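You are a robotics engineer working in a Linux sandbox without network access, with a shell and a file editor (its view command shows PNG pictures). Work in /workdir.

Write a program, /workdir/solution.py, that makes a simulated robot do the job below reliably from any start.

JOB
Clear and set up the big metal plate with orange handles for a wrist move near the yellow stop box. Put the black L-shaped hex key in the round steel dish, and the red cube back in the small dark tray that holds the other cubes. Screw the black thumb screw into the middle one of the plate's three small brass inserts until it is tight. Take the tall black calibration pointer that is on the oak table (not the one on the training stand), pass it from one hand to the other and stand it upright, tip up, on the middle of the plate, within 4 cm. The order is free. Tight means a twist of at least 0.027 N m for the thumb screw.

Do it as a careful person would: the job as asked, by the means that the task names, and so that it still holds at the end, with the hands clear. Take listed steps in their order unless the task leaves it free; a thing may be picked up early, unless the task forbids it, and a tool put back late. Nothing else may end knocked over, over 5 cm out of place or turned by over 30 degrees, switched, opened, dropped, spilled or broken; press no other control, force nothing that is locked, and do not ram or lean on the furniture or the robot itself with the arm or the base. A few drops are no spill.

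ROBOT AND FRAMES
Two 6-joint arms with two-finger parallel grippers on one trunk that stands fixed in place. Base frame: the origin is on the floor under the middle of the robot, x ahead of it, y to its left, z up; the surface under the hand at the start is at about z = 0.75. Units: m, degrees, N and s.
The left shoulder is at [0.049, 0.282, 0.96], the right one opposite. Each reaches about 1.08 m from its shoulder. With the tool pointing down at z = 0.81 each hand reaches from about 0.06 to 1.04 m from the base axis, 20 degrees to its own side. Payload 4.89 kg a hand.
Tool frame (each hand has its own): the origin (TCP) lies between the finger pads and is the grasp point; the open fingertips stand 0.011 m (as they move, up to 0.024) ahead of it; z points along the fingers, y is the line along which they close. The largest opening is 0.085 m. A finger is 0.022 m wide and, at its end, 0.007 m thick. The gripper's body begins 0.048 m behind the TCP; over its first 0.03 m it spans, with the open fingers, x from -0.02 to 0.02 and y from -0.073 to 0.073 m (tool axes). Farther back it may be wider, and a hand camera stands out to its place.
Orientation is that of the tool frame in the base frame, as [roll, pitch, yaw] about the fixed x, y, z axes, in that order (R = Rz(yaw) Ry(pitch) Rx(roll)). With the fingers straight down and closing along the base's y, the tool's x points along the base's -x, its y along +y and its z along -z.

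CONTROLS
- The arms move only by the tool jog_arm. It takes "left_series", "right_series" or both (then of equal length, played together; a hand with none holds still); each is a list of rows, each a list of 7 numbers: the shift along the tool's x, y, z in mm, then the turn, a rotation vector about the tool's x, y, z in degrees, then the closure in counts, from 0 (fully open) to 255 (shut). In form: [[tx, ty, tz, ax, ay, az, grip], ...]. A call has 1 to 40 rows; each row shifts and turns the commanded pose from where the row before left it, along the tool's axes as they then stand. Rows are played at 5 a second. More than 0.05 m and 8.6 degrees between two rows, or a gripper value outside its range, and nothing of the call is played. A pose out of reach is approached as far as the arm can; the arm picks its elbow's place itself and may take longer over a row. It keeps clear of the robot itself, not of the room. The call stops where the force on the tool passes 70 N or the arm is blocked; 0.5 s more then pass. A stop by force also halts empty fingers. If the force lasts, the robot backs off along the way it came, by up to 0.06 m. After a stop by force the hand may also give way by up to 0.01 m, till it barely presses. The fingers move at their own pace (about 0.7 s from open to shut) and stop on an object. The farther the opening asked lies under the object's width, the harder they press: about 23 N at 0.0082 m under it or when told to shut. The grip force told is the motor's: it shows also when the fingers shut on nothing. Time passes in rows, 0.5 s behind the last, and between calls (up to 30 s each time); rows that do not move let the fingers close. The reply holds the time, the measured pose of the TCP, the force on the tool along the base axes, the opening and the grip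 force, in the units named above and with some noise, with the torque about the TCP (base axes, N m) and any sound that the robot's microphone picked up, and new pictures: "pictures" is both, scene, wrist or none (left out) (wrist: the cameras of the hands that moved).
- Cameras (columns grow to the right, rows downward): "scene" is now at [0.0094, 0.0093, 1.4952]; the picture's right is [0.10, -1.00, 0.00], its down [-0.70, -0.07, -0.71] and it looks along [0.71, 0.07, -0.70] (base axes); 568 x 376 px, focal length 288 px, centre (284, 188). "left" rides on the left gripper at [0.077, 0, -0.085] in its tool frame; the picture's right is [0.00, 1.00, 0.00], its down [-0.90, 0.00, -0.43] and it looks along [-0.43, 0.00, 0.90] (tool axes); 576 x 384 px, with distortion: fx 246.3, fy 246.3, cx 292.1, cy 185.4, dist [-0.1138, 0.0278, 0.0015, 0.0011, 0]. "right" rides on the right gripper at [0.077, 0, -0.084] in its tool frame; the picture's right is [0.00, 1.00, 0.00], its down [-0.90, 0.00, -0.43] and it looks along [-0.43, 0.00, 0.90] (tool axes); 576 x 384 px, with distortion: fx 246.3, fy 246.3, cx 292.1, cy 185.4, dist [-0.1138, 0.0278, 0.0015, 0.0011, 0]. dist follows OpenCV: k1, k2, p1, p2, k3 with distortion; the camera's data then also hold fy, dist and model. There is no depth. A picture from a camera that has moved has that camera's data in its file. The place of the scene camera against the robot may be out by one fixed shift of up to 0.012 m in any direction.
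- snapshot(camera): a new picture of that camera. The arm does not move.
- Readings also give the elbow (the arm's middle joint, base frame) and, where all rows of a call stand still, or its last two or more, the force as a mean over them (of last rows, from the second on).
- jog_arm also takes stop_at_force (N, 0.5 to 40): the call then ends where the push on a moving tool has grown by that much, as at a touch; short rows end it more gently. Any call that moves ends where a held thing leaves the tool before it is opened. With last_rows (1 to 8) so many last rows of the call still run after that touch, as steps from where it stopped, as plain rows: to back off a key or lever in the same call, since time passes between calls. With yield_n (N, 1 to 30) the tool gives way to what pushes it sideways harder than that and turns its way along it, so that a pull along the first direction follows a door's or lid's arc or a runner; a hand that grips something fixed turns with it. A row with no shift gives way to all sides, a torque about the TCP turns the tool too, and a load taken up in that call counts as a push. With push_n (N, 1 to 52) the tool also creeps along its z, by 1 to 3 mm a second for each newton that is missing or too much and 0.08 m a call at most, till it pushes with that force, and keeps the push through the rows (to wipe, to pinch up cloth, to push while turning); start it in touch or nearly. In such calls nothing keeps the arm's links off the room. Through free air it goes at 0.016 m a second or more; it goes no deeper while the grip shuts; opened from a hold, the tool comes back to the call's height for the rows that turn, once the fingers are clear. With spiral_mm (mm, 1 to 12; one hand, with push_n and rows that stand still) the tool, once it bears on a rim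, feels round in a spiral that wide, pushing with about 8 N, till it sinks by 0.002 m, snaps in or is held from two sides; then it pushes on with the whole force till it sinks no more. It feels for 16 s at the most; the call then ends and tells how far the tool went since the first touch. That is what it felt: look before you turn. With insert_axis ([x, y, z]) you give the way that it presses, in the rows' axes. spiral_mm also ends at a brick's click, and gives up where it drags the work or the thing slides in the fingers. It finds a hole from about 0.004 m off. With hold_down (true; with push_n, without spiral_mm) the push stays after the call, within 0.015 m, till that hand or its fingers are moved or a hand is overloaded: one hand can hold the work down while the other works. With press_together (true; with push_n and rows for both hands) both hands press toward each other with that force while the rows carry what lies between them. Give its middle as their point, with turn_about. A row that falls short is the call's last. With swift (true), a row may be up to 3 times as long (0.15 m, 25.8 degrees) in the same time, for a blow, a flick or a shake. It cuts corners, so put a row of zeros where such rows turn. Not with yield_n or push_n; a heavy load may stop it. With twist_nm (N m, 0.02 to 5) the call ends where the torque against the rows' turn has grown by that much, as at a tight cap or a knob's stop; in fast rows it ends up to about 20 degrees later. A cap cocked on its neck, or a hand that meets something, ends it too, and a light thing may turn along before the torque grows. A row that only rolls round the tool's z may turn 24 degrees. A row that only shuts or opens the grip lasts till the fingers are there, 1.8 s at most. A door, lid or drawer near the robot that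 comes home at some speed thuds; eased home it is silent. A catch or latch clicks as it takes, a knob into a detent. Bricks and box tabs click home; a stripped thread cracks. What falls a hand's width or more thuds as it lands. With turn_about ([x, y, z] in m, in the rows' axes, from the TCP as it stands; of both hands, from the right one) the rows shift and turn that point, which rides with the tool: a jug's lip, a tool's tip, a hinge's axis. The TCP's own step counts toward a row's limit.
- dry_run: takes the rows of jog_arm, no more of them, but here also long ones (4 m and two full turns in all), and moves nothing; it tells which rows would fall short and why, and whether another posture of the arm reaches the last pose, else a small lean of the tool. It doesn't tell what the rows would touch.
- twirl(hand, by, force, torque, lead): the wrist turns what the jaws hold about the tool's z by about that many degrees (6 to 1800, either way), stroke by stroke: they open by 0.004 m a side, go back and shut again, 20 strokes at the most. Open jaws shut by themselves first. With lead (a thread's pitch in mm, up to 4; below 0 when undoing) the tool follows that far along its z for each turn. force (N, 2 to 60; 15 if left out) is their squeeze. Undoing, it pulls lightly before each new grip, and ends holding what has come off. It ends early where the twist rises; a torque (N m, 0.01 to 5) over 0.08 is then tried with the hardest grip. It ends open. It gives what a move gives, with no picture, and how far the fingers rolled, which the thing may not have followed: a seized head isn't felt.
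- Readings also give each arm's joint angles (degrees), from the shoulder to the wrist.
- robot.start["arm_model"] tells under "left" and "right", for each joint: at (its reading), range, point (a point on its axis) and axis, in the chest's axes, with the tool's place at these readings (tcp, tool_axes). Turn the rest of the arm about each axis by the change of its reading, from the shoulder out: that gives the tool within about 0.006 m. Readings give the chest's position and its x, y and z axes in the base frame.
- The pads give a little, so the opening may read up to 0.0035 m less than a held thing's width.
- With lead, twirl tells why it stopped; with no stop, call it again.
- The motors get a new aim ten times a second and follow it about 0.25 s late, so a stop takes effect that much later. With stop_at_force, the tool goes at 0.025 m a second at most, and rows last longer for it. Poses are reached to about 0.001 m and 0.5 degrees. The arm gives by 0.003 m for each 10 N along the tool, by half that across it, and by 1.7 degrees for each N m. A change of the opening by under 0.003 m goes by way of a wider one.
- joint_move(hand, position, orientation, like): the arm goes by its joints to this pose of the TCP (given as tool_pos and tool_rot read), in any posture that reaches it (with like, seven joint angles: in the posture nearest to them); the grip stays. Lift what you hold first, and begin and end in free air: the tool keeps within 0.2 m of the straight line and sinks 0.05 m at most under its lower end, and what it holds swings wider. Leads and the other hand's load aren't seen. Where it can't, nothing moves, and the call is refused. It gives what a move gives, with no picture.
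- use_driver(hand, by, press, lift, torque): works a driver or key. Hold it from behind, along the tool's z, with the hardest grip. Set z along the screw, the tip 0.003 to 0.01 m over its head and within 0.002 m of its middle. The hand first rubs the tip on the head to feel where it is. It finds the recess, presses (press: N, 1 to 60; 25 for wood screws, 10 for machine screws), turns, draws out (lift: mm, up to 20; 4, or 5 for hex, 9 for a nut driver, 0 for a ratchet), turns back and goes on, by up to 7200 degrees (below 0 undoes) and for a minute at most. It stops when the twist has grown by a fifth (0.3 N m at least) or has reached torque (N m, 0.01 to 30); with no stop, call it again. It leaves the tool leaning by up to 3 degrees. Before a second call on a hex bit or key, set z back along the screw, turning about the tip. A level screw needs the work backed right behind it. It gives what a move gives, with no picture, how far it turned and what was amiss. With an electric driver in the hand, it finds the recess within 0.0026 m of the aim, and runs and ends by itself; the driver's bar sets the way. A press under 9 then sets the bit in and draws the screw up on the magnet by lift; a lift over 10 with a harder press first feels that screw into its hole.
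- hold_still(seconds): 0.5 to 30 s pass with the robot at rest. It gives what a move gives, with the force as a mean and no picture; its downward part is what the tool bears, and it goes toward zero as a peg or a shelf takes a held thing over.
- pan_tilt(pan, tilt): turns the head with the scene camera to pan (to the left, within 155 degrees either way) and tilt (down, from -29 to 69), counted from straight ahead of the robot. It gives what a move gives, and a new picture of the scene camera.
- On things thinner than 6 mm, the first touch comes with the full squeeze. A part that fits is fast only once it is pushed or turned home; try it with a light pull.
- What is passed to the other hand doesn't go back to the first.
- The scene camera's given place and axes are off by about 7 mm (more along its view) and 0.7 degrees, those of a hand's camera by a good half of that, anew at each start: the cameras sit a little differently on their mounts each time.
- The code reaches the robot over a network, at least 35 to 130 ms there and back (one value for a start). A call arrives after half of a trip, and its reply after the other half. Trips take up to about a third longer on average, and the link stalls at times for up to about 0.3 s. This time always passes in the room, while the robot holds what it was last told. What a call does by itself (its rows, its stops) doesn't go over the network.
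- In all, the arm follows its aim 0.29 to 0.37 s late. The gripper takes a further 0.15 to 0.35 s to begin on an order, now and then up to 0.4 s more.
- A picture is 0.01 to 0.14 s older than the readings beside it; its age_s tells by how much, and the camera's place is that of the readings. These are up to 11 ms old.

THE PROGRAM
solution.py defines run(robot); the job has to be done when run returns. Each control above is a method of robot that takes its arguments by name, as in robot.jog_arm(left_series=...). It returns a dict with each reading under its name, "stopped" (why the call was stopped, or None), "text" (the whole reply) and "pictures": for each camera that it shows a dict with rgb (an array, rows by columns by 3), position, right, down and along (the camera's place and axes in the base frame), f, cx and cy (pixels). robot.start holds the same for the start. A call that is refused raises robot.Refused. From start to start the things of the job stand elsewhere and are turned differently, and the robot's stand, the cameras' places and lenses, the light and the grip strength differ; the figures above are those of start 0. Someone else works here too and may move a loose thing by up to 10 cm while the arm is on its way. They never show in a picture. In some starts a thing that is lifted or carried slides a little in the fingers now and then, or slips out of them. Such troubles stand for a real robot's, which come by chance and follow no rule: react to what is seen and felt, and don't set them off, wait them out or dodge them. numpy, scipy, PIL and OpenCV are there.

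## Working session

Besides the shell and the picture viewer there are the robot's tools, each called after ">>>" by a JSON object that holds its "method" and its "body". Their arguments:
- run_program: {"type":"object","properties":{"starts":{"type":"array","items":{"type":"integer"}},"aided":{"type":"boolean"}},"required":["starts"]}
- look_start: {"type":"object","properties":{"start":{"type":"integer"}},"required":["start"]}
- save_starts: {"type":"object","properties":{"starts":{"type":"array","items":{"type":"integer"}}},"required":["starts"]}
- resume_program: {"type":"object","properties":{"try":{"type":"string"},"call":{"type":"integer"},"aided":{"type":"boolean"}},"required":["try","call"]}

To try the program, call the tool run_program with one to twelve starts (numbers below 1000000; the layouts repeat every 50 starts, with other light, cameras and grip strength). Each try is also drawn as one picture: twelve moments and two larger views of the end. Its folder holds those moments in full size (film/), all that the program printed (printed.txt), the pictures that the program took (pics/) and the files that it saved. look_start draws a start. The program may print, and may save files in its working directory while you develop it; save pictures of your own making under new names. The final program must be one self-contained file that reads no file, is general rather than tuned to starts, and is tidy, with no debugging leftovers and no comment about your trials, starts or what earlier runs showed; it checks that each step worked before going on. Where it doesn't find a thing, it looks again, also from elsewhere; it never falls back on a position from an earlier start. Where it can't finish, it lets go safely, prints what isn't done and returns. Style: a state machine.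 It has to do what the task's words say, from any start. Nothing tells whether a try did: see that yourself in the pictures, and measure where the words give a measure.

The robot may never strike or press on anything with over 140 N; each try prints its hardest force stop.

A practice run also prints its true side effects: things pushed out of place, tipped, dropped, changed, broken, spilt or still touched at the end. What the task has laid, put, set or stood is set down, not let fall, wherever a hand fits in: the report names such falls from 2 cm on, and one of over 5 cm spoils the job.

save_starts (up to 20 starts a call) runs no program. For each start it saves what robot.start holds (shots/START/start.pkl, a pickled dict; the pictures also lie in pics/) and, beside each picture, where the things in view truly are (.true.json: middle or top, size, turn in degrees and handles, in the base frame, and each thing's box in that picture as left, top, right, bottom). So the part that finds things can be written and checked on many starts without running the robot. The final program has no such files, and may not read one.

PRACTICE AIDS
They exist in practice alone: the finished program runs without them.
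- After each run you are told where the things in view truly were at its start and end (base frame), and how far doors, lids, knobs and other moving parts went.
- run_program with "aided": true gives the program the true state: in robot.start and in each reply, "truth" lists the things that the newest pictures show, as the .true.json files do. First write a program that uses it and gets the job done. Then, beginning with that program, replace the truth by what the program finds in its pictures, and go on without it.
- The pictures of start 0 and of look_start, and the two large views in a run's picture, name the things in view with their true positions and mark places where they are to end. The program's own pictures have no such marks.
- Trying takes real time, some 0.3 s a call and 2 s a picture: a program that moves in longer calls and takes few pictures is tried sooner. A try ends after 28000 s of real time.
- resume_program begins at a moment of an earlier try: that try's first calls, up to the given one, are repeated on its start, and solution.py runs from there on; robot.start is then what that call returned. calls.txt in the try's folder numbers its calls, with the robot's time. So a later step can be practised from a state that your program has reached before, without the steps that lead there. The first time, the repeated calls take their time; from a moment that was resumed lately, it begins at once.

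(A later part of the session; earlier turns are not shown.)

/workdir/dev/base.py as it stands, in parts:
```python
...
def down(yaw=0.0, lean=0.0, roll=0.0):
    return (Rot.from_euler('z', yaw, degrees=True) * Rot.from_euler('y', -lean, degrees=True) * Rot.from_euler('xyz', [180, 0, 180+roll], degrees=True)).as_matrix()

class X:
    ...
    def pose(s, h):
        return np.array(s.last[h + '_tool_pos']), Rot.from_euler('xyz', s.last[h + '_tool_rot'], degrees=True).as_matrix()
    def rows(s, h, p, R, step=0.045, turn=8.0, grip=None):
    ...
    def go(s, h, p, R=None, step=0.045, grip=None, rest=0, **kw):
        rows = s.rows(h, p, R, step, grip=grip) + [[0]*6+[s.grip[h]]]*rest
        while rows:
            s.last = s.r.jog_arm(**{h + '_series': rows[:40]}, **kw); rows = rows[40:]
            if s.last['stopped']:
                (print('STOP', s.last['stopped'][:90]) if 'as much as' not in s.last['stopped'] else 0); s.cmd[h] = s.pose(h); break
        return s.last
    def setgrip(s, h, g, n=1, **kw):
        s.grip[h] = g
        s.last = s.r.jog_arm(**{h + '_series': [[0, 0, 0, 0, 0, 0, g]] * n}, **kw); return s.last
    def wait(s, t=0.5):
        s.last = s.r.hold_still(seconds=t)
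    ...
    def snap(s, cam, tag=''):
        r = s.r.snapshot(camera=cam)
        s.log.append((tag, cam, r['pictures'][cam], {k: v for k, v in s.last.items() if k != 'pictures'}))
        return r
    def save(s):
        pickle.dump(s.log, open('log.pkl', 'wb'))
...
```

View /workdir/dev/m.png

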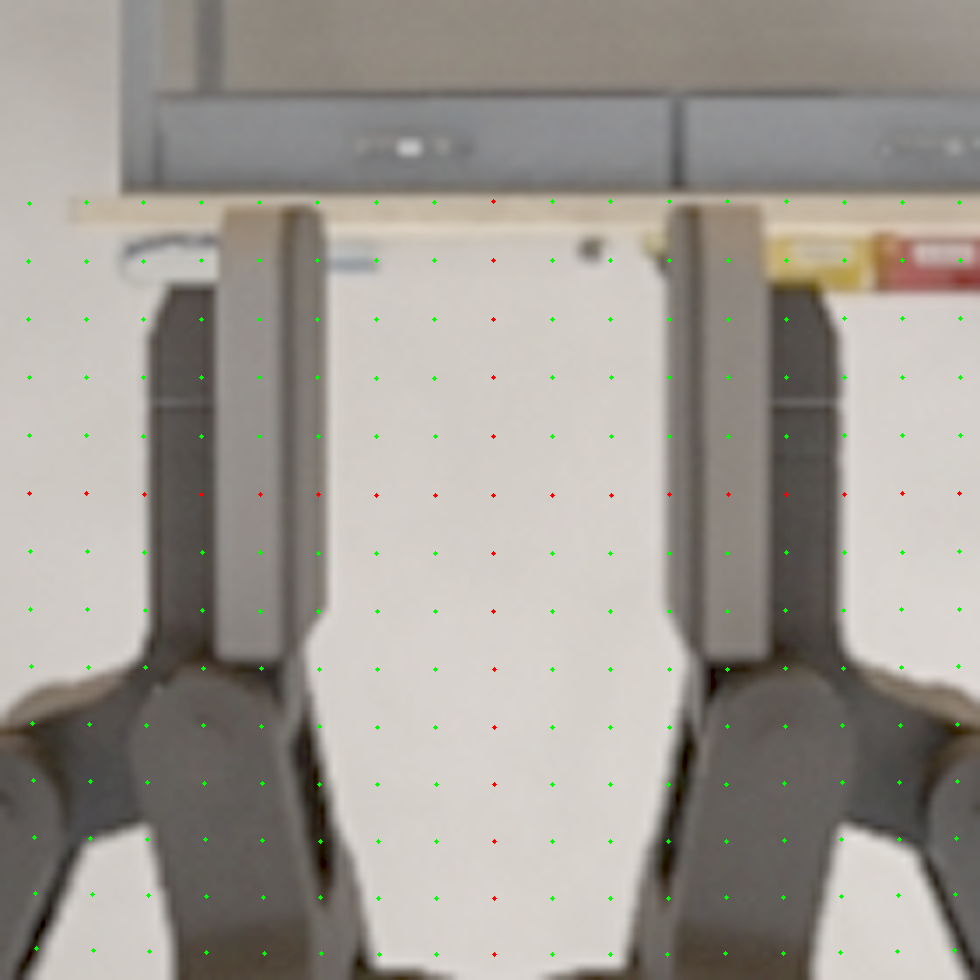

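```bash
cd /workdir; cat > dev/e6.py <<'E'
UP=np.array([0,0,1.])
def run(robot):
    x = X(robot); h='left'
    def scr():
        r=x.snap(h); t=[t for t in r['truth'] if t['name']=='thumb screw'][0]; return t['centre'],t['tilt'],t['yaw']
    x.go(h, [0.45, 0.07, 0.83], down(0),grip=130); x.go(h, [0.45, 0.07, 0.7885],rest=2); x.setgrip(h,255)
    o=np.array([0.45,0.07,0])-x.pose(h)[0]*[1,1,0]; z0=x.pose(h)[0][2]
    x.go(h,[0.45,0.07,0.88]); I=np.array([0.729,-0.023,0]); x.go(h,I+0.88*UP)
    def wiggle():
        c=x.cmd[h][0]-0.001*UP; out=[]
        for d in ([.0015,0,0],[-.0015,0,0],[0,.0015,0],[0,-.0015,0]):
            x.go(h,c+d,rest=3); out.append((((x.pose(h)[0]-c)*1000).round(1).tolist(),x.last.get('left_mean force')))
        x.go(h,c); return out
    for off,sp in [((0,0),0),((1,0),0),((0,2),0),((3,0),0),((0,-6),0),((2,0),3),((0,3),4),((-3,3),5),((0,0),3)]:
        x.go(h,I-o+np.array([*off,0])/1000+(z0+0.037)*UP,down(0),rest=2)
        x.go(h,x.cmd[h][0]-0.012*UP,step=0.001,stop_at_force=3)
        print(off,sp,'touch',((x.pose(h)[0]+o-I-(z0+0.032)*UP)*1000).round(1))
        if sp:
            t0=x.last['t']; x.last = robot.jog_arm(left_series=[[0]*6+[255]]*3, push_n=5, spiral_mm=sp); x.cmd[h]=x.pose(h)
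            print('   spiral',round(x.last['t']-t0),((x.pose(h)[0]+o-I-(z0+0.032)*UP)*1000).round(1),(x.last['stopped'] or '')[28:70])
        print('   ',wiggle(),scr())
        x.go(h,x.cmd[h][0]+0.008*UP)
    x.go(h,x.cmd[h][0]-0.012*UP,step=0.001,stop_at_force=3)
    x.setgrip(h,140); x.go(h,I+(0.782+0.012+0.0235)*UP,down(0),rest=2)
    for i in range(6):
        x.last = robot.twirl(hand=h, by=1500, lead=0.7, torque=0.06); print(x.last['t'],x.last['stopped'],x.last['fingers rolled'],x.last['strokes'],x.last['left_tool_pos'],scr())
        if x.last['stopped']: break
    x.cmd[h]=x.pose(h); x.go(h,I+0.813*UP,down(0),rest=2); x.setgrip(h,255)
    print(list(x.last))
    def tq():
        v=[]
        for _ in range(12): x.wait(0.5); v.append(x.last['left_torque'][2])
        return round(np.mean(v),3)
    for a in [0,1,2,4,8,12,18,26,36,50]:
        x.go(h,x.cmd[h][0],down(-a),rest=1); print(a,x.last['left_tool_rot'][2],tq(),scr(),x.last.get('sound'))
    x.setgrip(h,130); x.go(h,I+0.9*UP)
    print(robot.dry_run(left_series=x.rows(h,[0.1,-0.1,0.9],down(0),step=0.3)))
    x.save()
E
cat dev/base.py dev/kin.py dev/e6.py > solution.py
```

```text
(no output)
```

>>> {"method": "run_program", "body": {"starts": [0], "aided": true}}

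```text
start 0: the program ran to its end; ended at 544 s after 246 calls; force stops 0; side effects: none; picture: runs/008_start0/film.png
truly, at the start (base frame, m): hex key middle [0.87, -0.13, 0.784], turned -90.0 degrees; parts dish top [0.511, -0.045, 0.764], turned -87.0 degrees; red practice cube middle [0.85, 0.04, 0.797], turned -90.0 degrees; cube tray top [0.562, 0.235, 0.752], turned -90.0 degrees; calibration pointer middle [0.381, -0.161, 0.818], turned -130.0 degrees; fixture plate middle [0.907, 0.04, 0.785], turned -90.0 degrees; yellow box stop release knob middle [0.735, 0.247, 0.874], turned to -0.0 degrees (shut 0.0, open 40.0); yellow stop box middle [0.735, 0.254, 0.823], turned -90.0 degrees; black practice cube middle [0.581, 0.235, 0.768], turned -89.0 degrees; yellow practice cube middle [0.581, 0.273, 0.768], turned -91.0 degrees; blue practice cube middle [0.543, 0.235, 0.768], turned -90.0 degrees; green practice cube middle [0.543, 0.197, 0.768], turned -88.0 degrees; cube tray middle [0.562, 0.235, 0.758], turned -90.0 degrees; thumb screw middle [0.45, 0.07, 0.764], turned -90.0 degrees; steel parts dish middle [0.511, -0.045, 0.771], turned -87.0 degrees
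truly, at the end (base frame, m): hex key middle [0.87, -0.13, 0.784], turned -90.0 degrees; parts dish top [0.511, -0.045, 0.764], turned -87.0 degrees; red practice cube middle [0.85, 0.04, 0.797], turned -90.0 degrees; cube tray top [0.562, 0.235, 0.752], turned -90.0 degrees; calibration pointer middle [0.381, -0.161, 0.818], turned -130.0 degrees; fixture plate middle [0.907, 0.04, 0.785], turned -90.0 degrees; thumb screw middle [0.729, -0.023, 0.79], turned -93.0 degrees; steel parts dish middle [0.511, -0.045, 0.771], turned -87.0 degrees; yellow stop box middle [0.735, 0.254, 0.823], turned -90.0 degrees; green practice cube middle [0.543, 0.197, 0.768], turned -88.0 degrees; black practice cube middle [0.581, 0.235, 0.768], turned -89.0 degrees; cube tray middle [0.562, 0.235, 0.758], turned -90.0 degrees; blue practice cube middle [0.543, 0.235, 0.768], turned -90.0 degrees; yellow practice cube middle [0.581, 0.273, 0.768], turned -91.0 degrees
truly, parts that move: yellow box stop release knob turns from 0 (shut) to 40 (open) degrees: -0 at the start, -0 to -0 on the way, -0 at the end
36 144.6 0.143 ([0.729, -0.023, 0.79], 0, -93.0) None
50 130.6 0.054 ([0.729, -0.023, 0.79], 0, -93.0) None
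{'stopped': None, 'text': 'every row is in reach', 'every row is in reach': '', 'truth': [{'name': 'hex key', 'centre': [0.87, -0.13, 0.784], 'size': [0.095, 0.036, 0.005], 'yaw': -90.0, 'tilt': 0, 'foot_top_z': [0.782, 0.787], 'handles': [[0.855, -0.121, 0.784]]}, {'name': 'parts dish', 'top': [0.511, -0.045, 0.764], 'size': [0.094, 0.094], 'yaw': -87.0}, {'name': 'red practice cube', 'centre': [0.85, 0.04, 0.797], 'size': [0.03, 0.03, 0.03], 'yaw': -90.0, 'tilt': 0, 'foot_top_z': [0.782, 0.812]}, {'name': 'cube tray', 'top': [0.562, 0.235, 0.752], 'size': [0.116, 0.078], 'yaw': -90.0}, {'name': 'calibration pointer', 'centre': [0.381, -0.161, 0.818], 'size': [0.056, 0.056, 0.137], 'yaw': -130.0, 'tilt': 0, 'foot_top_z': [0.75, 0.887]}, {'name': 'fixture plate', 'centre': [0.907, 0.04, 0.785], 'size': [0.796, 0.498, 0.071], 'yaw': -90.0, 'tilt': 0, 'foot_top_z': [0.75, 0.821], 'handles': [[0.67, 0.269, 0.817], [0.67, -0.189, 0.817], [1.144, 0.269, 0.817]]}, {'name': 'thumb screw', 'centre': [0.729, -0.023, 0.79], 'size': [0.024, 0.024, 0.029], 'yaw': -93.0, 'tilt': 0, 'foot_top_z': [0.775, 0.804]}, {'name': 'steel parts dish', 'centre': [0.511, -0.045, 0.771], 'size': [0.15, 0.146, 0.042], 'yaw': -87.0, 'tilt': 0, 'foot_top_z': [0.75, 0.792]}, {'name': 'yellow box stop release knob', 'centre': [0.735, 0.247, 0.874], 'handles': [[0.735, 0.247, 0.874]], 'moves': 'turns', 'axis': [0.0, 0.0, -1.0], 'pivot': [0.735, 0.247, 0.85], 'now': -0.0, 'shut_open': [0.0, 40.0]}, {'name': 'yellow stop box', 'centre': [0.735, 0.254, 0.823], 'size': [0.089, 0.072, 0.081], 'yaw': -90.0, 'tilt': 0, 'foot_top_z': [0.782, 0.863]}, {'name': 'green practice cube', 'centre': [0.543, 0.197, 0.768], 'size': [0.03, 0.03, 0.03], 'yaw': -88.0, 'tilt': 0, 'foot_top_z': [0.753, 0.783]}, {'name': 'black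 practice cube', 'centre': [0.581, 0.235, 0.768], 'size': [0.03, 0.03, 0.03], 'yaw': -89.0, 'tilt': 0, 'foot_top_z': [0.753, 0.783]}, {'name': 'cube tray', 'centre': [0.562, 0.235, 0.758], 'size': [0.122, 0.084, 0.016], 'yaw': -90.0, 'tilt': 0, 'foot_top_z': [0.75, 0.766]}, {'name': 'blue practice cube', 'centre': [0.543, 0.235, 0.768], 'size': [0.03, 0.03, 0.03], 'yaw': -90.0, 'tilt': 0, 'foot_top_z': [0.753, 0.783]}, {'name': 'yellow practice cube', 'centre': [0.581, 0.273, 0.768], 'size': [0.03, 0.03, 0.03], 'yaw': -91.0, 'tilt': 0, 'foot_top_z': [0.753, 0.783]}], 'pictures': {}}
```

```bash
cd /workdir; cut -c1-260 runs/008_start0/printed.txt | head -24
```

```text
(0, 0) 0 touch [-0.2  0.7 -0.4]
    [([0.1, -0.1, 1.0], [-6.63, 3.15, 3.17]), ([-0.1, -0.1, 1.0], [1.95, 0.54, 1.81]), ([0.0, 0.0, 1.0], [1.71, -2.23, 2.0]), ([0.0, -0.2, 1.0], [-0.72, 4.73, 3.66])] ([0.729, -0.023, 0.796], 0, -90.0)
(1, 0) 0 touch [ 1.8 -1.3  0.2]
    [([0.6, -0.6, 0.9], [0.1, 0.98, 2.48]), ([-1.4, -0.8, 1.2], [0.95, 0.19, 2.74]), ([-1.8, 2.3, 0.5], [-1.98, 2.1, 2.36]), ([-1.7, 2.2, 0.5], [-5.12, 8.3, 4.15])] ([0.729, -0.023, 0.796], 0, -91.0)
(0, 2) 0 touch [-0.2  1.   1.3]
    [([0.1, 0.0, 1.0], [-1.6, -3.4, 0.37]), ([-0.1, 0.0, 1.0], [6.58, -6.4, -1.17]), ([0.0, 0.0, 1.0], [1.91, -8.21, 0.68]), ([0.0, -0.1, 1.0], [2.21, -1.4, 1.71])] ([0.729, -0.023, 0.796], 0, -94.0)
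(3, 0) 0 touch [2.7 1.2 1.6]
    [([2.0, 0.0, 1.0], [-1.0, -0.13, 2.55]), ([-2.4, -0.5, 0.4], [-2.71, 0.37, 2.0]), ([-2.3, -0.4, 0.4], [-7.74, -3.96, 2.98]), ([-2.2, -0.6, 0.4], [-6.87, 2.56, 2.09])] ([0.729, -0.023, 0.796], 0, -94.0)
(0, -6) 0 touch [-0.3 -5.4  1.5]
    [([1.7, 0.1, 0.7], [-0.12, 0.04, 0.1]), ([-0.9, -0.1, 1.0], [-0.07, -0.27, 0.04]), ([0.6, 0.9, 1.1], [0.08, 0.12, 0.12]), ([1.0, -1.9, 1.1], [-0.06, 1.06, 2.46])] ([0.728, -0.03, 0.796], 1, -94.0)
(2, 0) 3 touch [ 2.5 -0.4  1.4]
   spiral 10 [0.7 1.2 0.8] : it sank and bears again, or is held from
    [([0.1, -0.1, 1.0], [-3.05, -0.37, 2.57]), ([0.0, 0.0, 1.0], [2.92, -3.35, 1.61]), ([0.0, 0.1, 1.0], [-1.2, -5.38, 1.6]), ([0.1, -0.1, 1.0], [-1.14, 1.56, 2.35])] ([0.729, -0.023, 0.796], 0, -97.0)
(0, 3) 4 touch [0.9 1.3 0.9]
   spiral 18 [0.6 1.1 0.7] : it sank and bears again, or is held from
    [([0.1, 0.0, 1.0], [-3.14, 0.53, 2.55]), ([-0.1, 0.0, 1.0], [2.28, 0.16, 2.16]), ([-0.1, 0.1, 1.0], [1.26, -2.34, 2.29]), ([0.0, -0.1, 1.0], [-1.06, 4.48, 3.25])] ([0.729, -0.023, 0.796], 0, -98.0)
(-3, 3) 5 touch [0.5 1.2 0.7]
   spiral 7 [0.4 1.2 0.6] : it sank and bears again, or is held from
    [([0.1, 0.0, 1.0], [-5.73, 1.18, 2.83]), ([-0.1, 0.0, 1.0], [2.15, 0.31, 2.25]), ([0.0, 0.1, 1.0], [-1.95, -1.76, 2.69]), ([0.0, -0.1, 1.0], [-2.39, 4.78, 3.1])] ([0.729, -0.023, 0.796], 0, -98.0)
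(0, 0) 3 touch [0.9 1.  0.8]
   spiral 5 [0.9 1.1 0.7] : it sank and bears again, or is held from
    [([0.1, 0.0, 1.0], [-3.17, 1.08, 2.15]), ([-0.1, 0.0, 1.0], [2.13, 0.34, 1.79]), ([-0.1, 0.1, 1.0], [0.76, -2.02, 2.01]), ([0.0, -0.1, 1.0], [-0.3, 1.93, 3.4])] ([0.729, -0.023, 0.796], 0, -98.0)
223.0 None 1070.0 7 [0.729, -0.0235, 0.8162] ([0.729, -0.023, 0.794], 0, -89.0)
285.2 None 910.0 6 [0.729, -0.0234, 0.8139] ([0.729, -0.023, 0.792], 0, 81.0)
```

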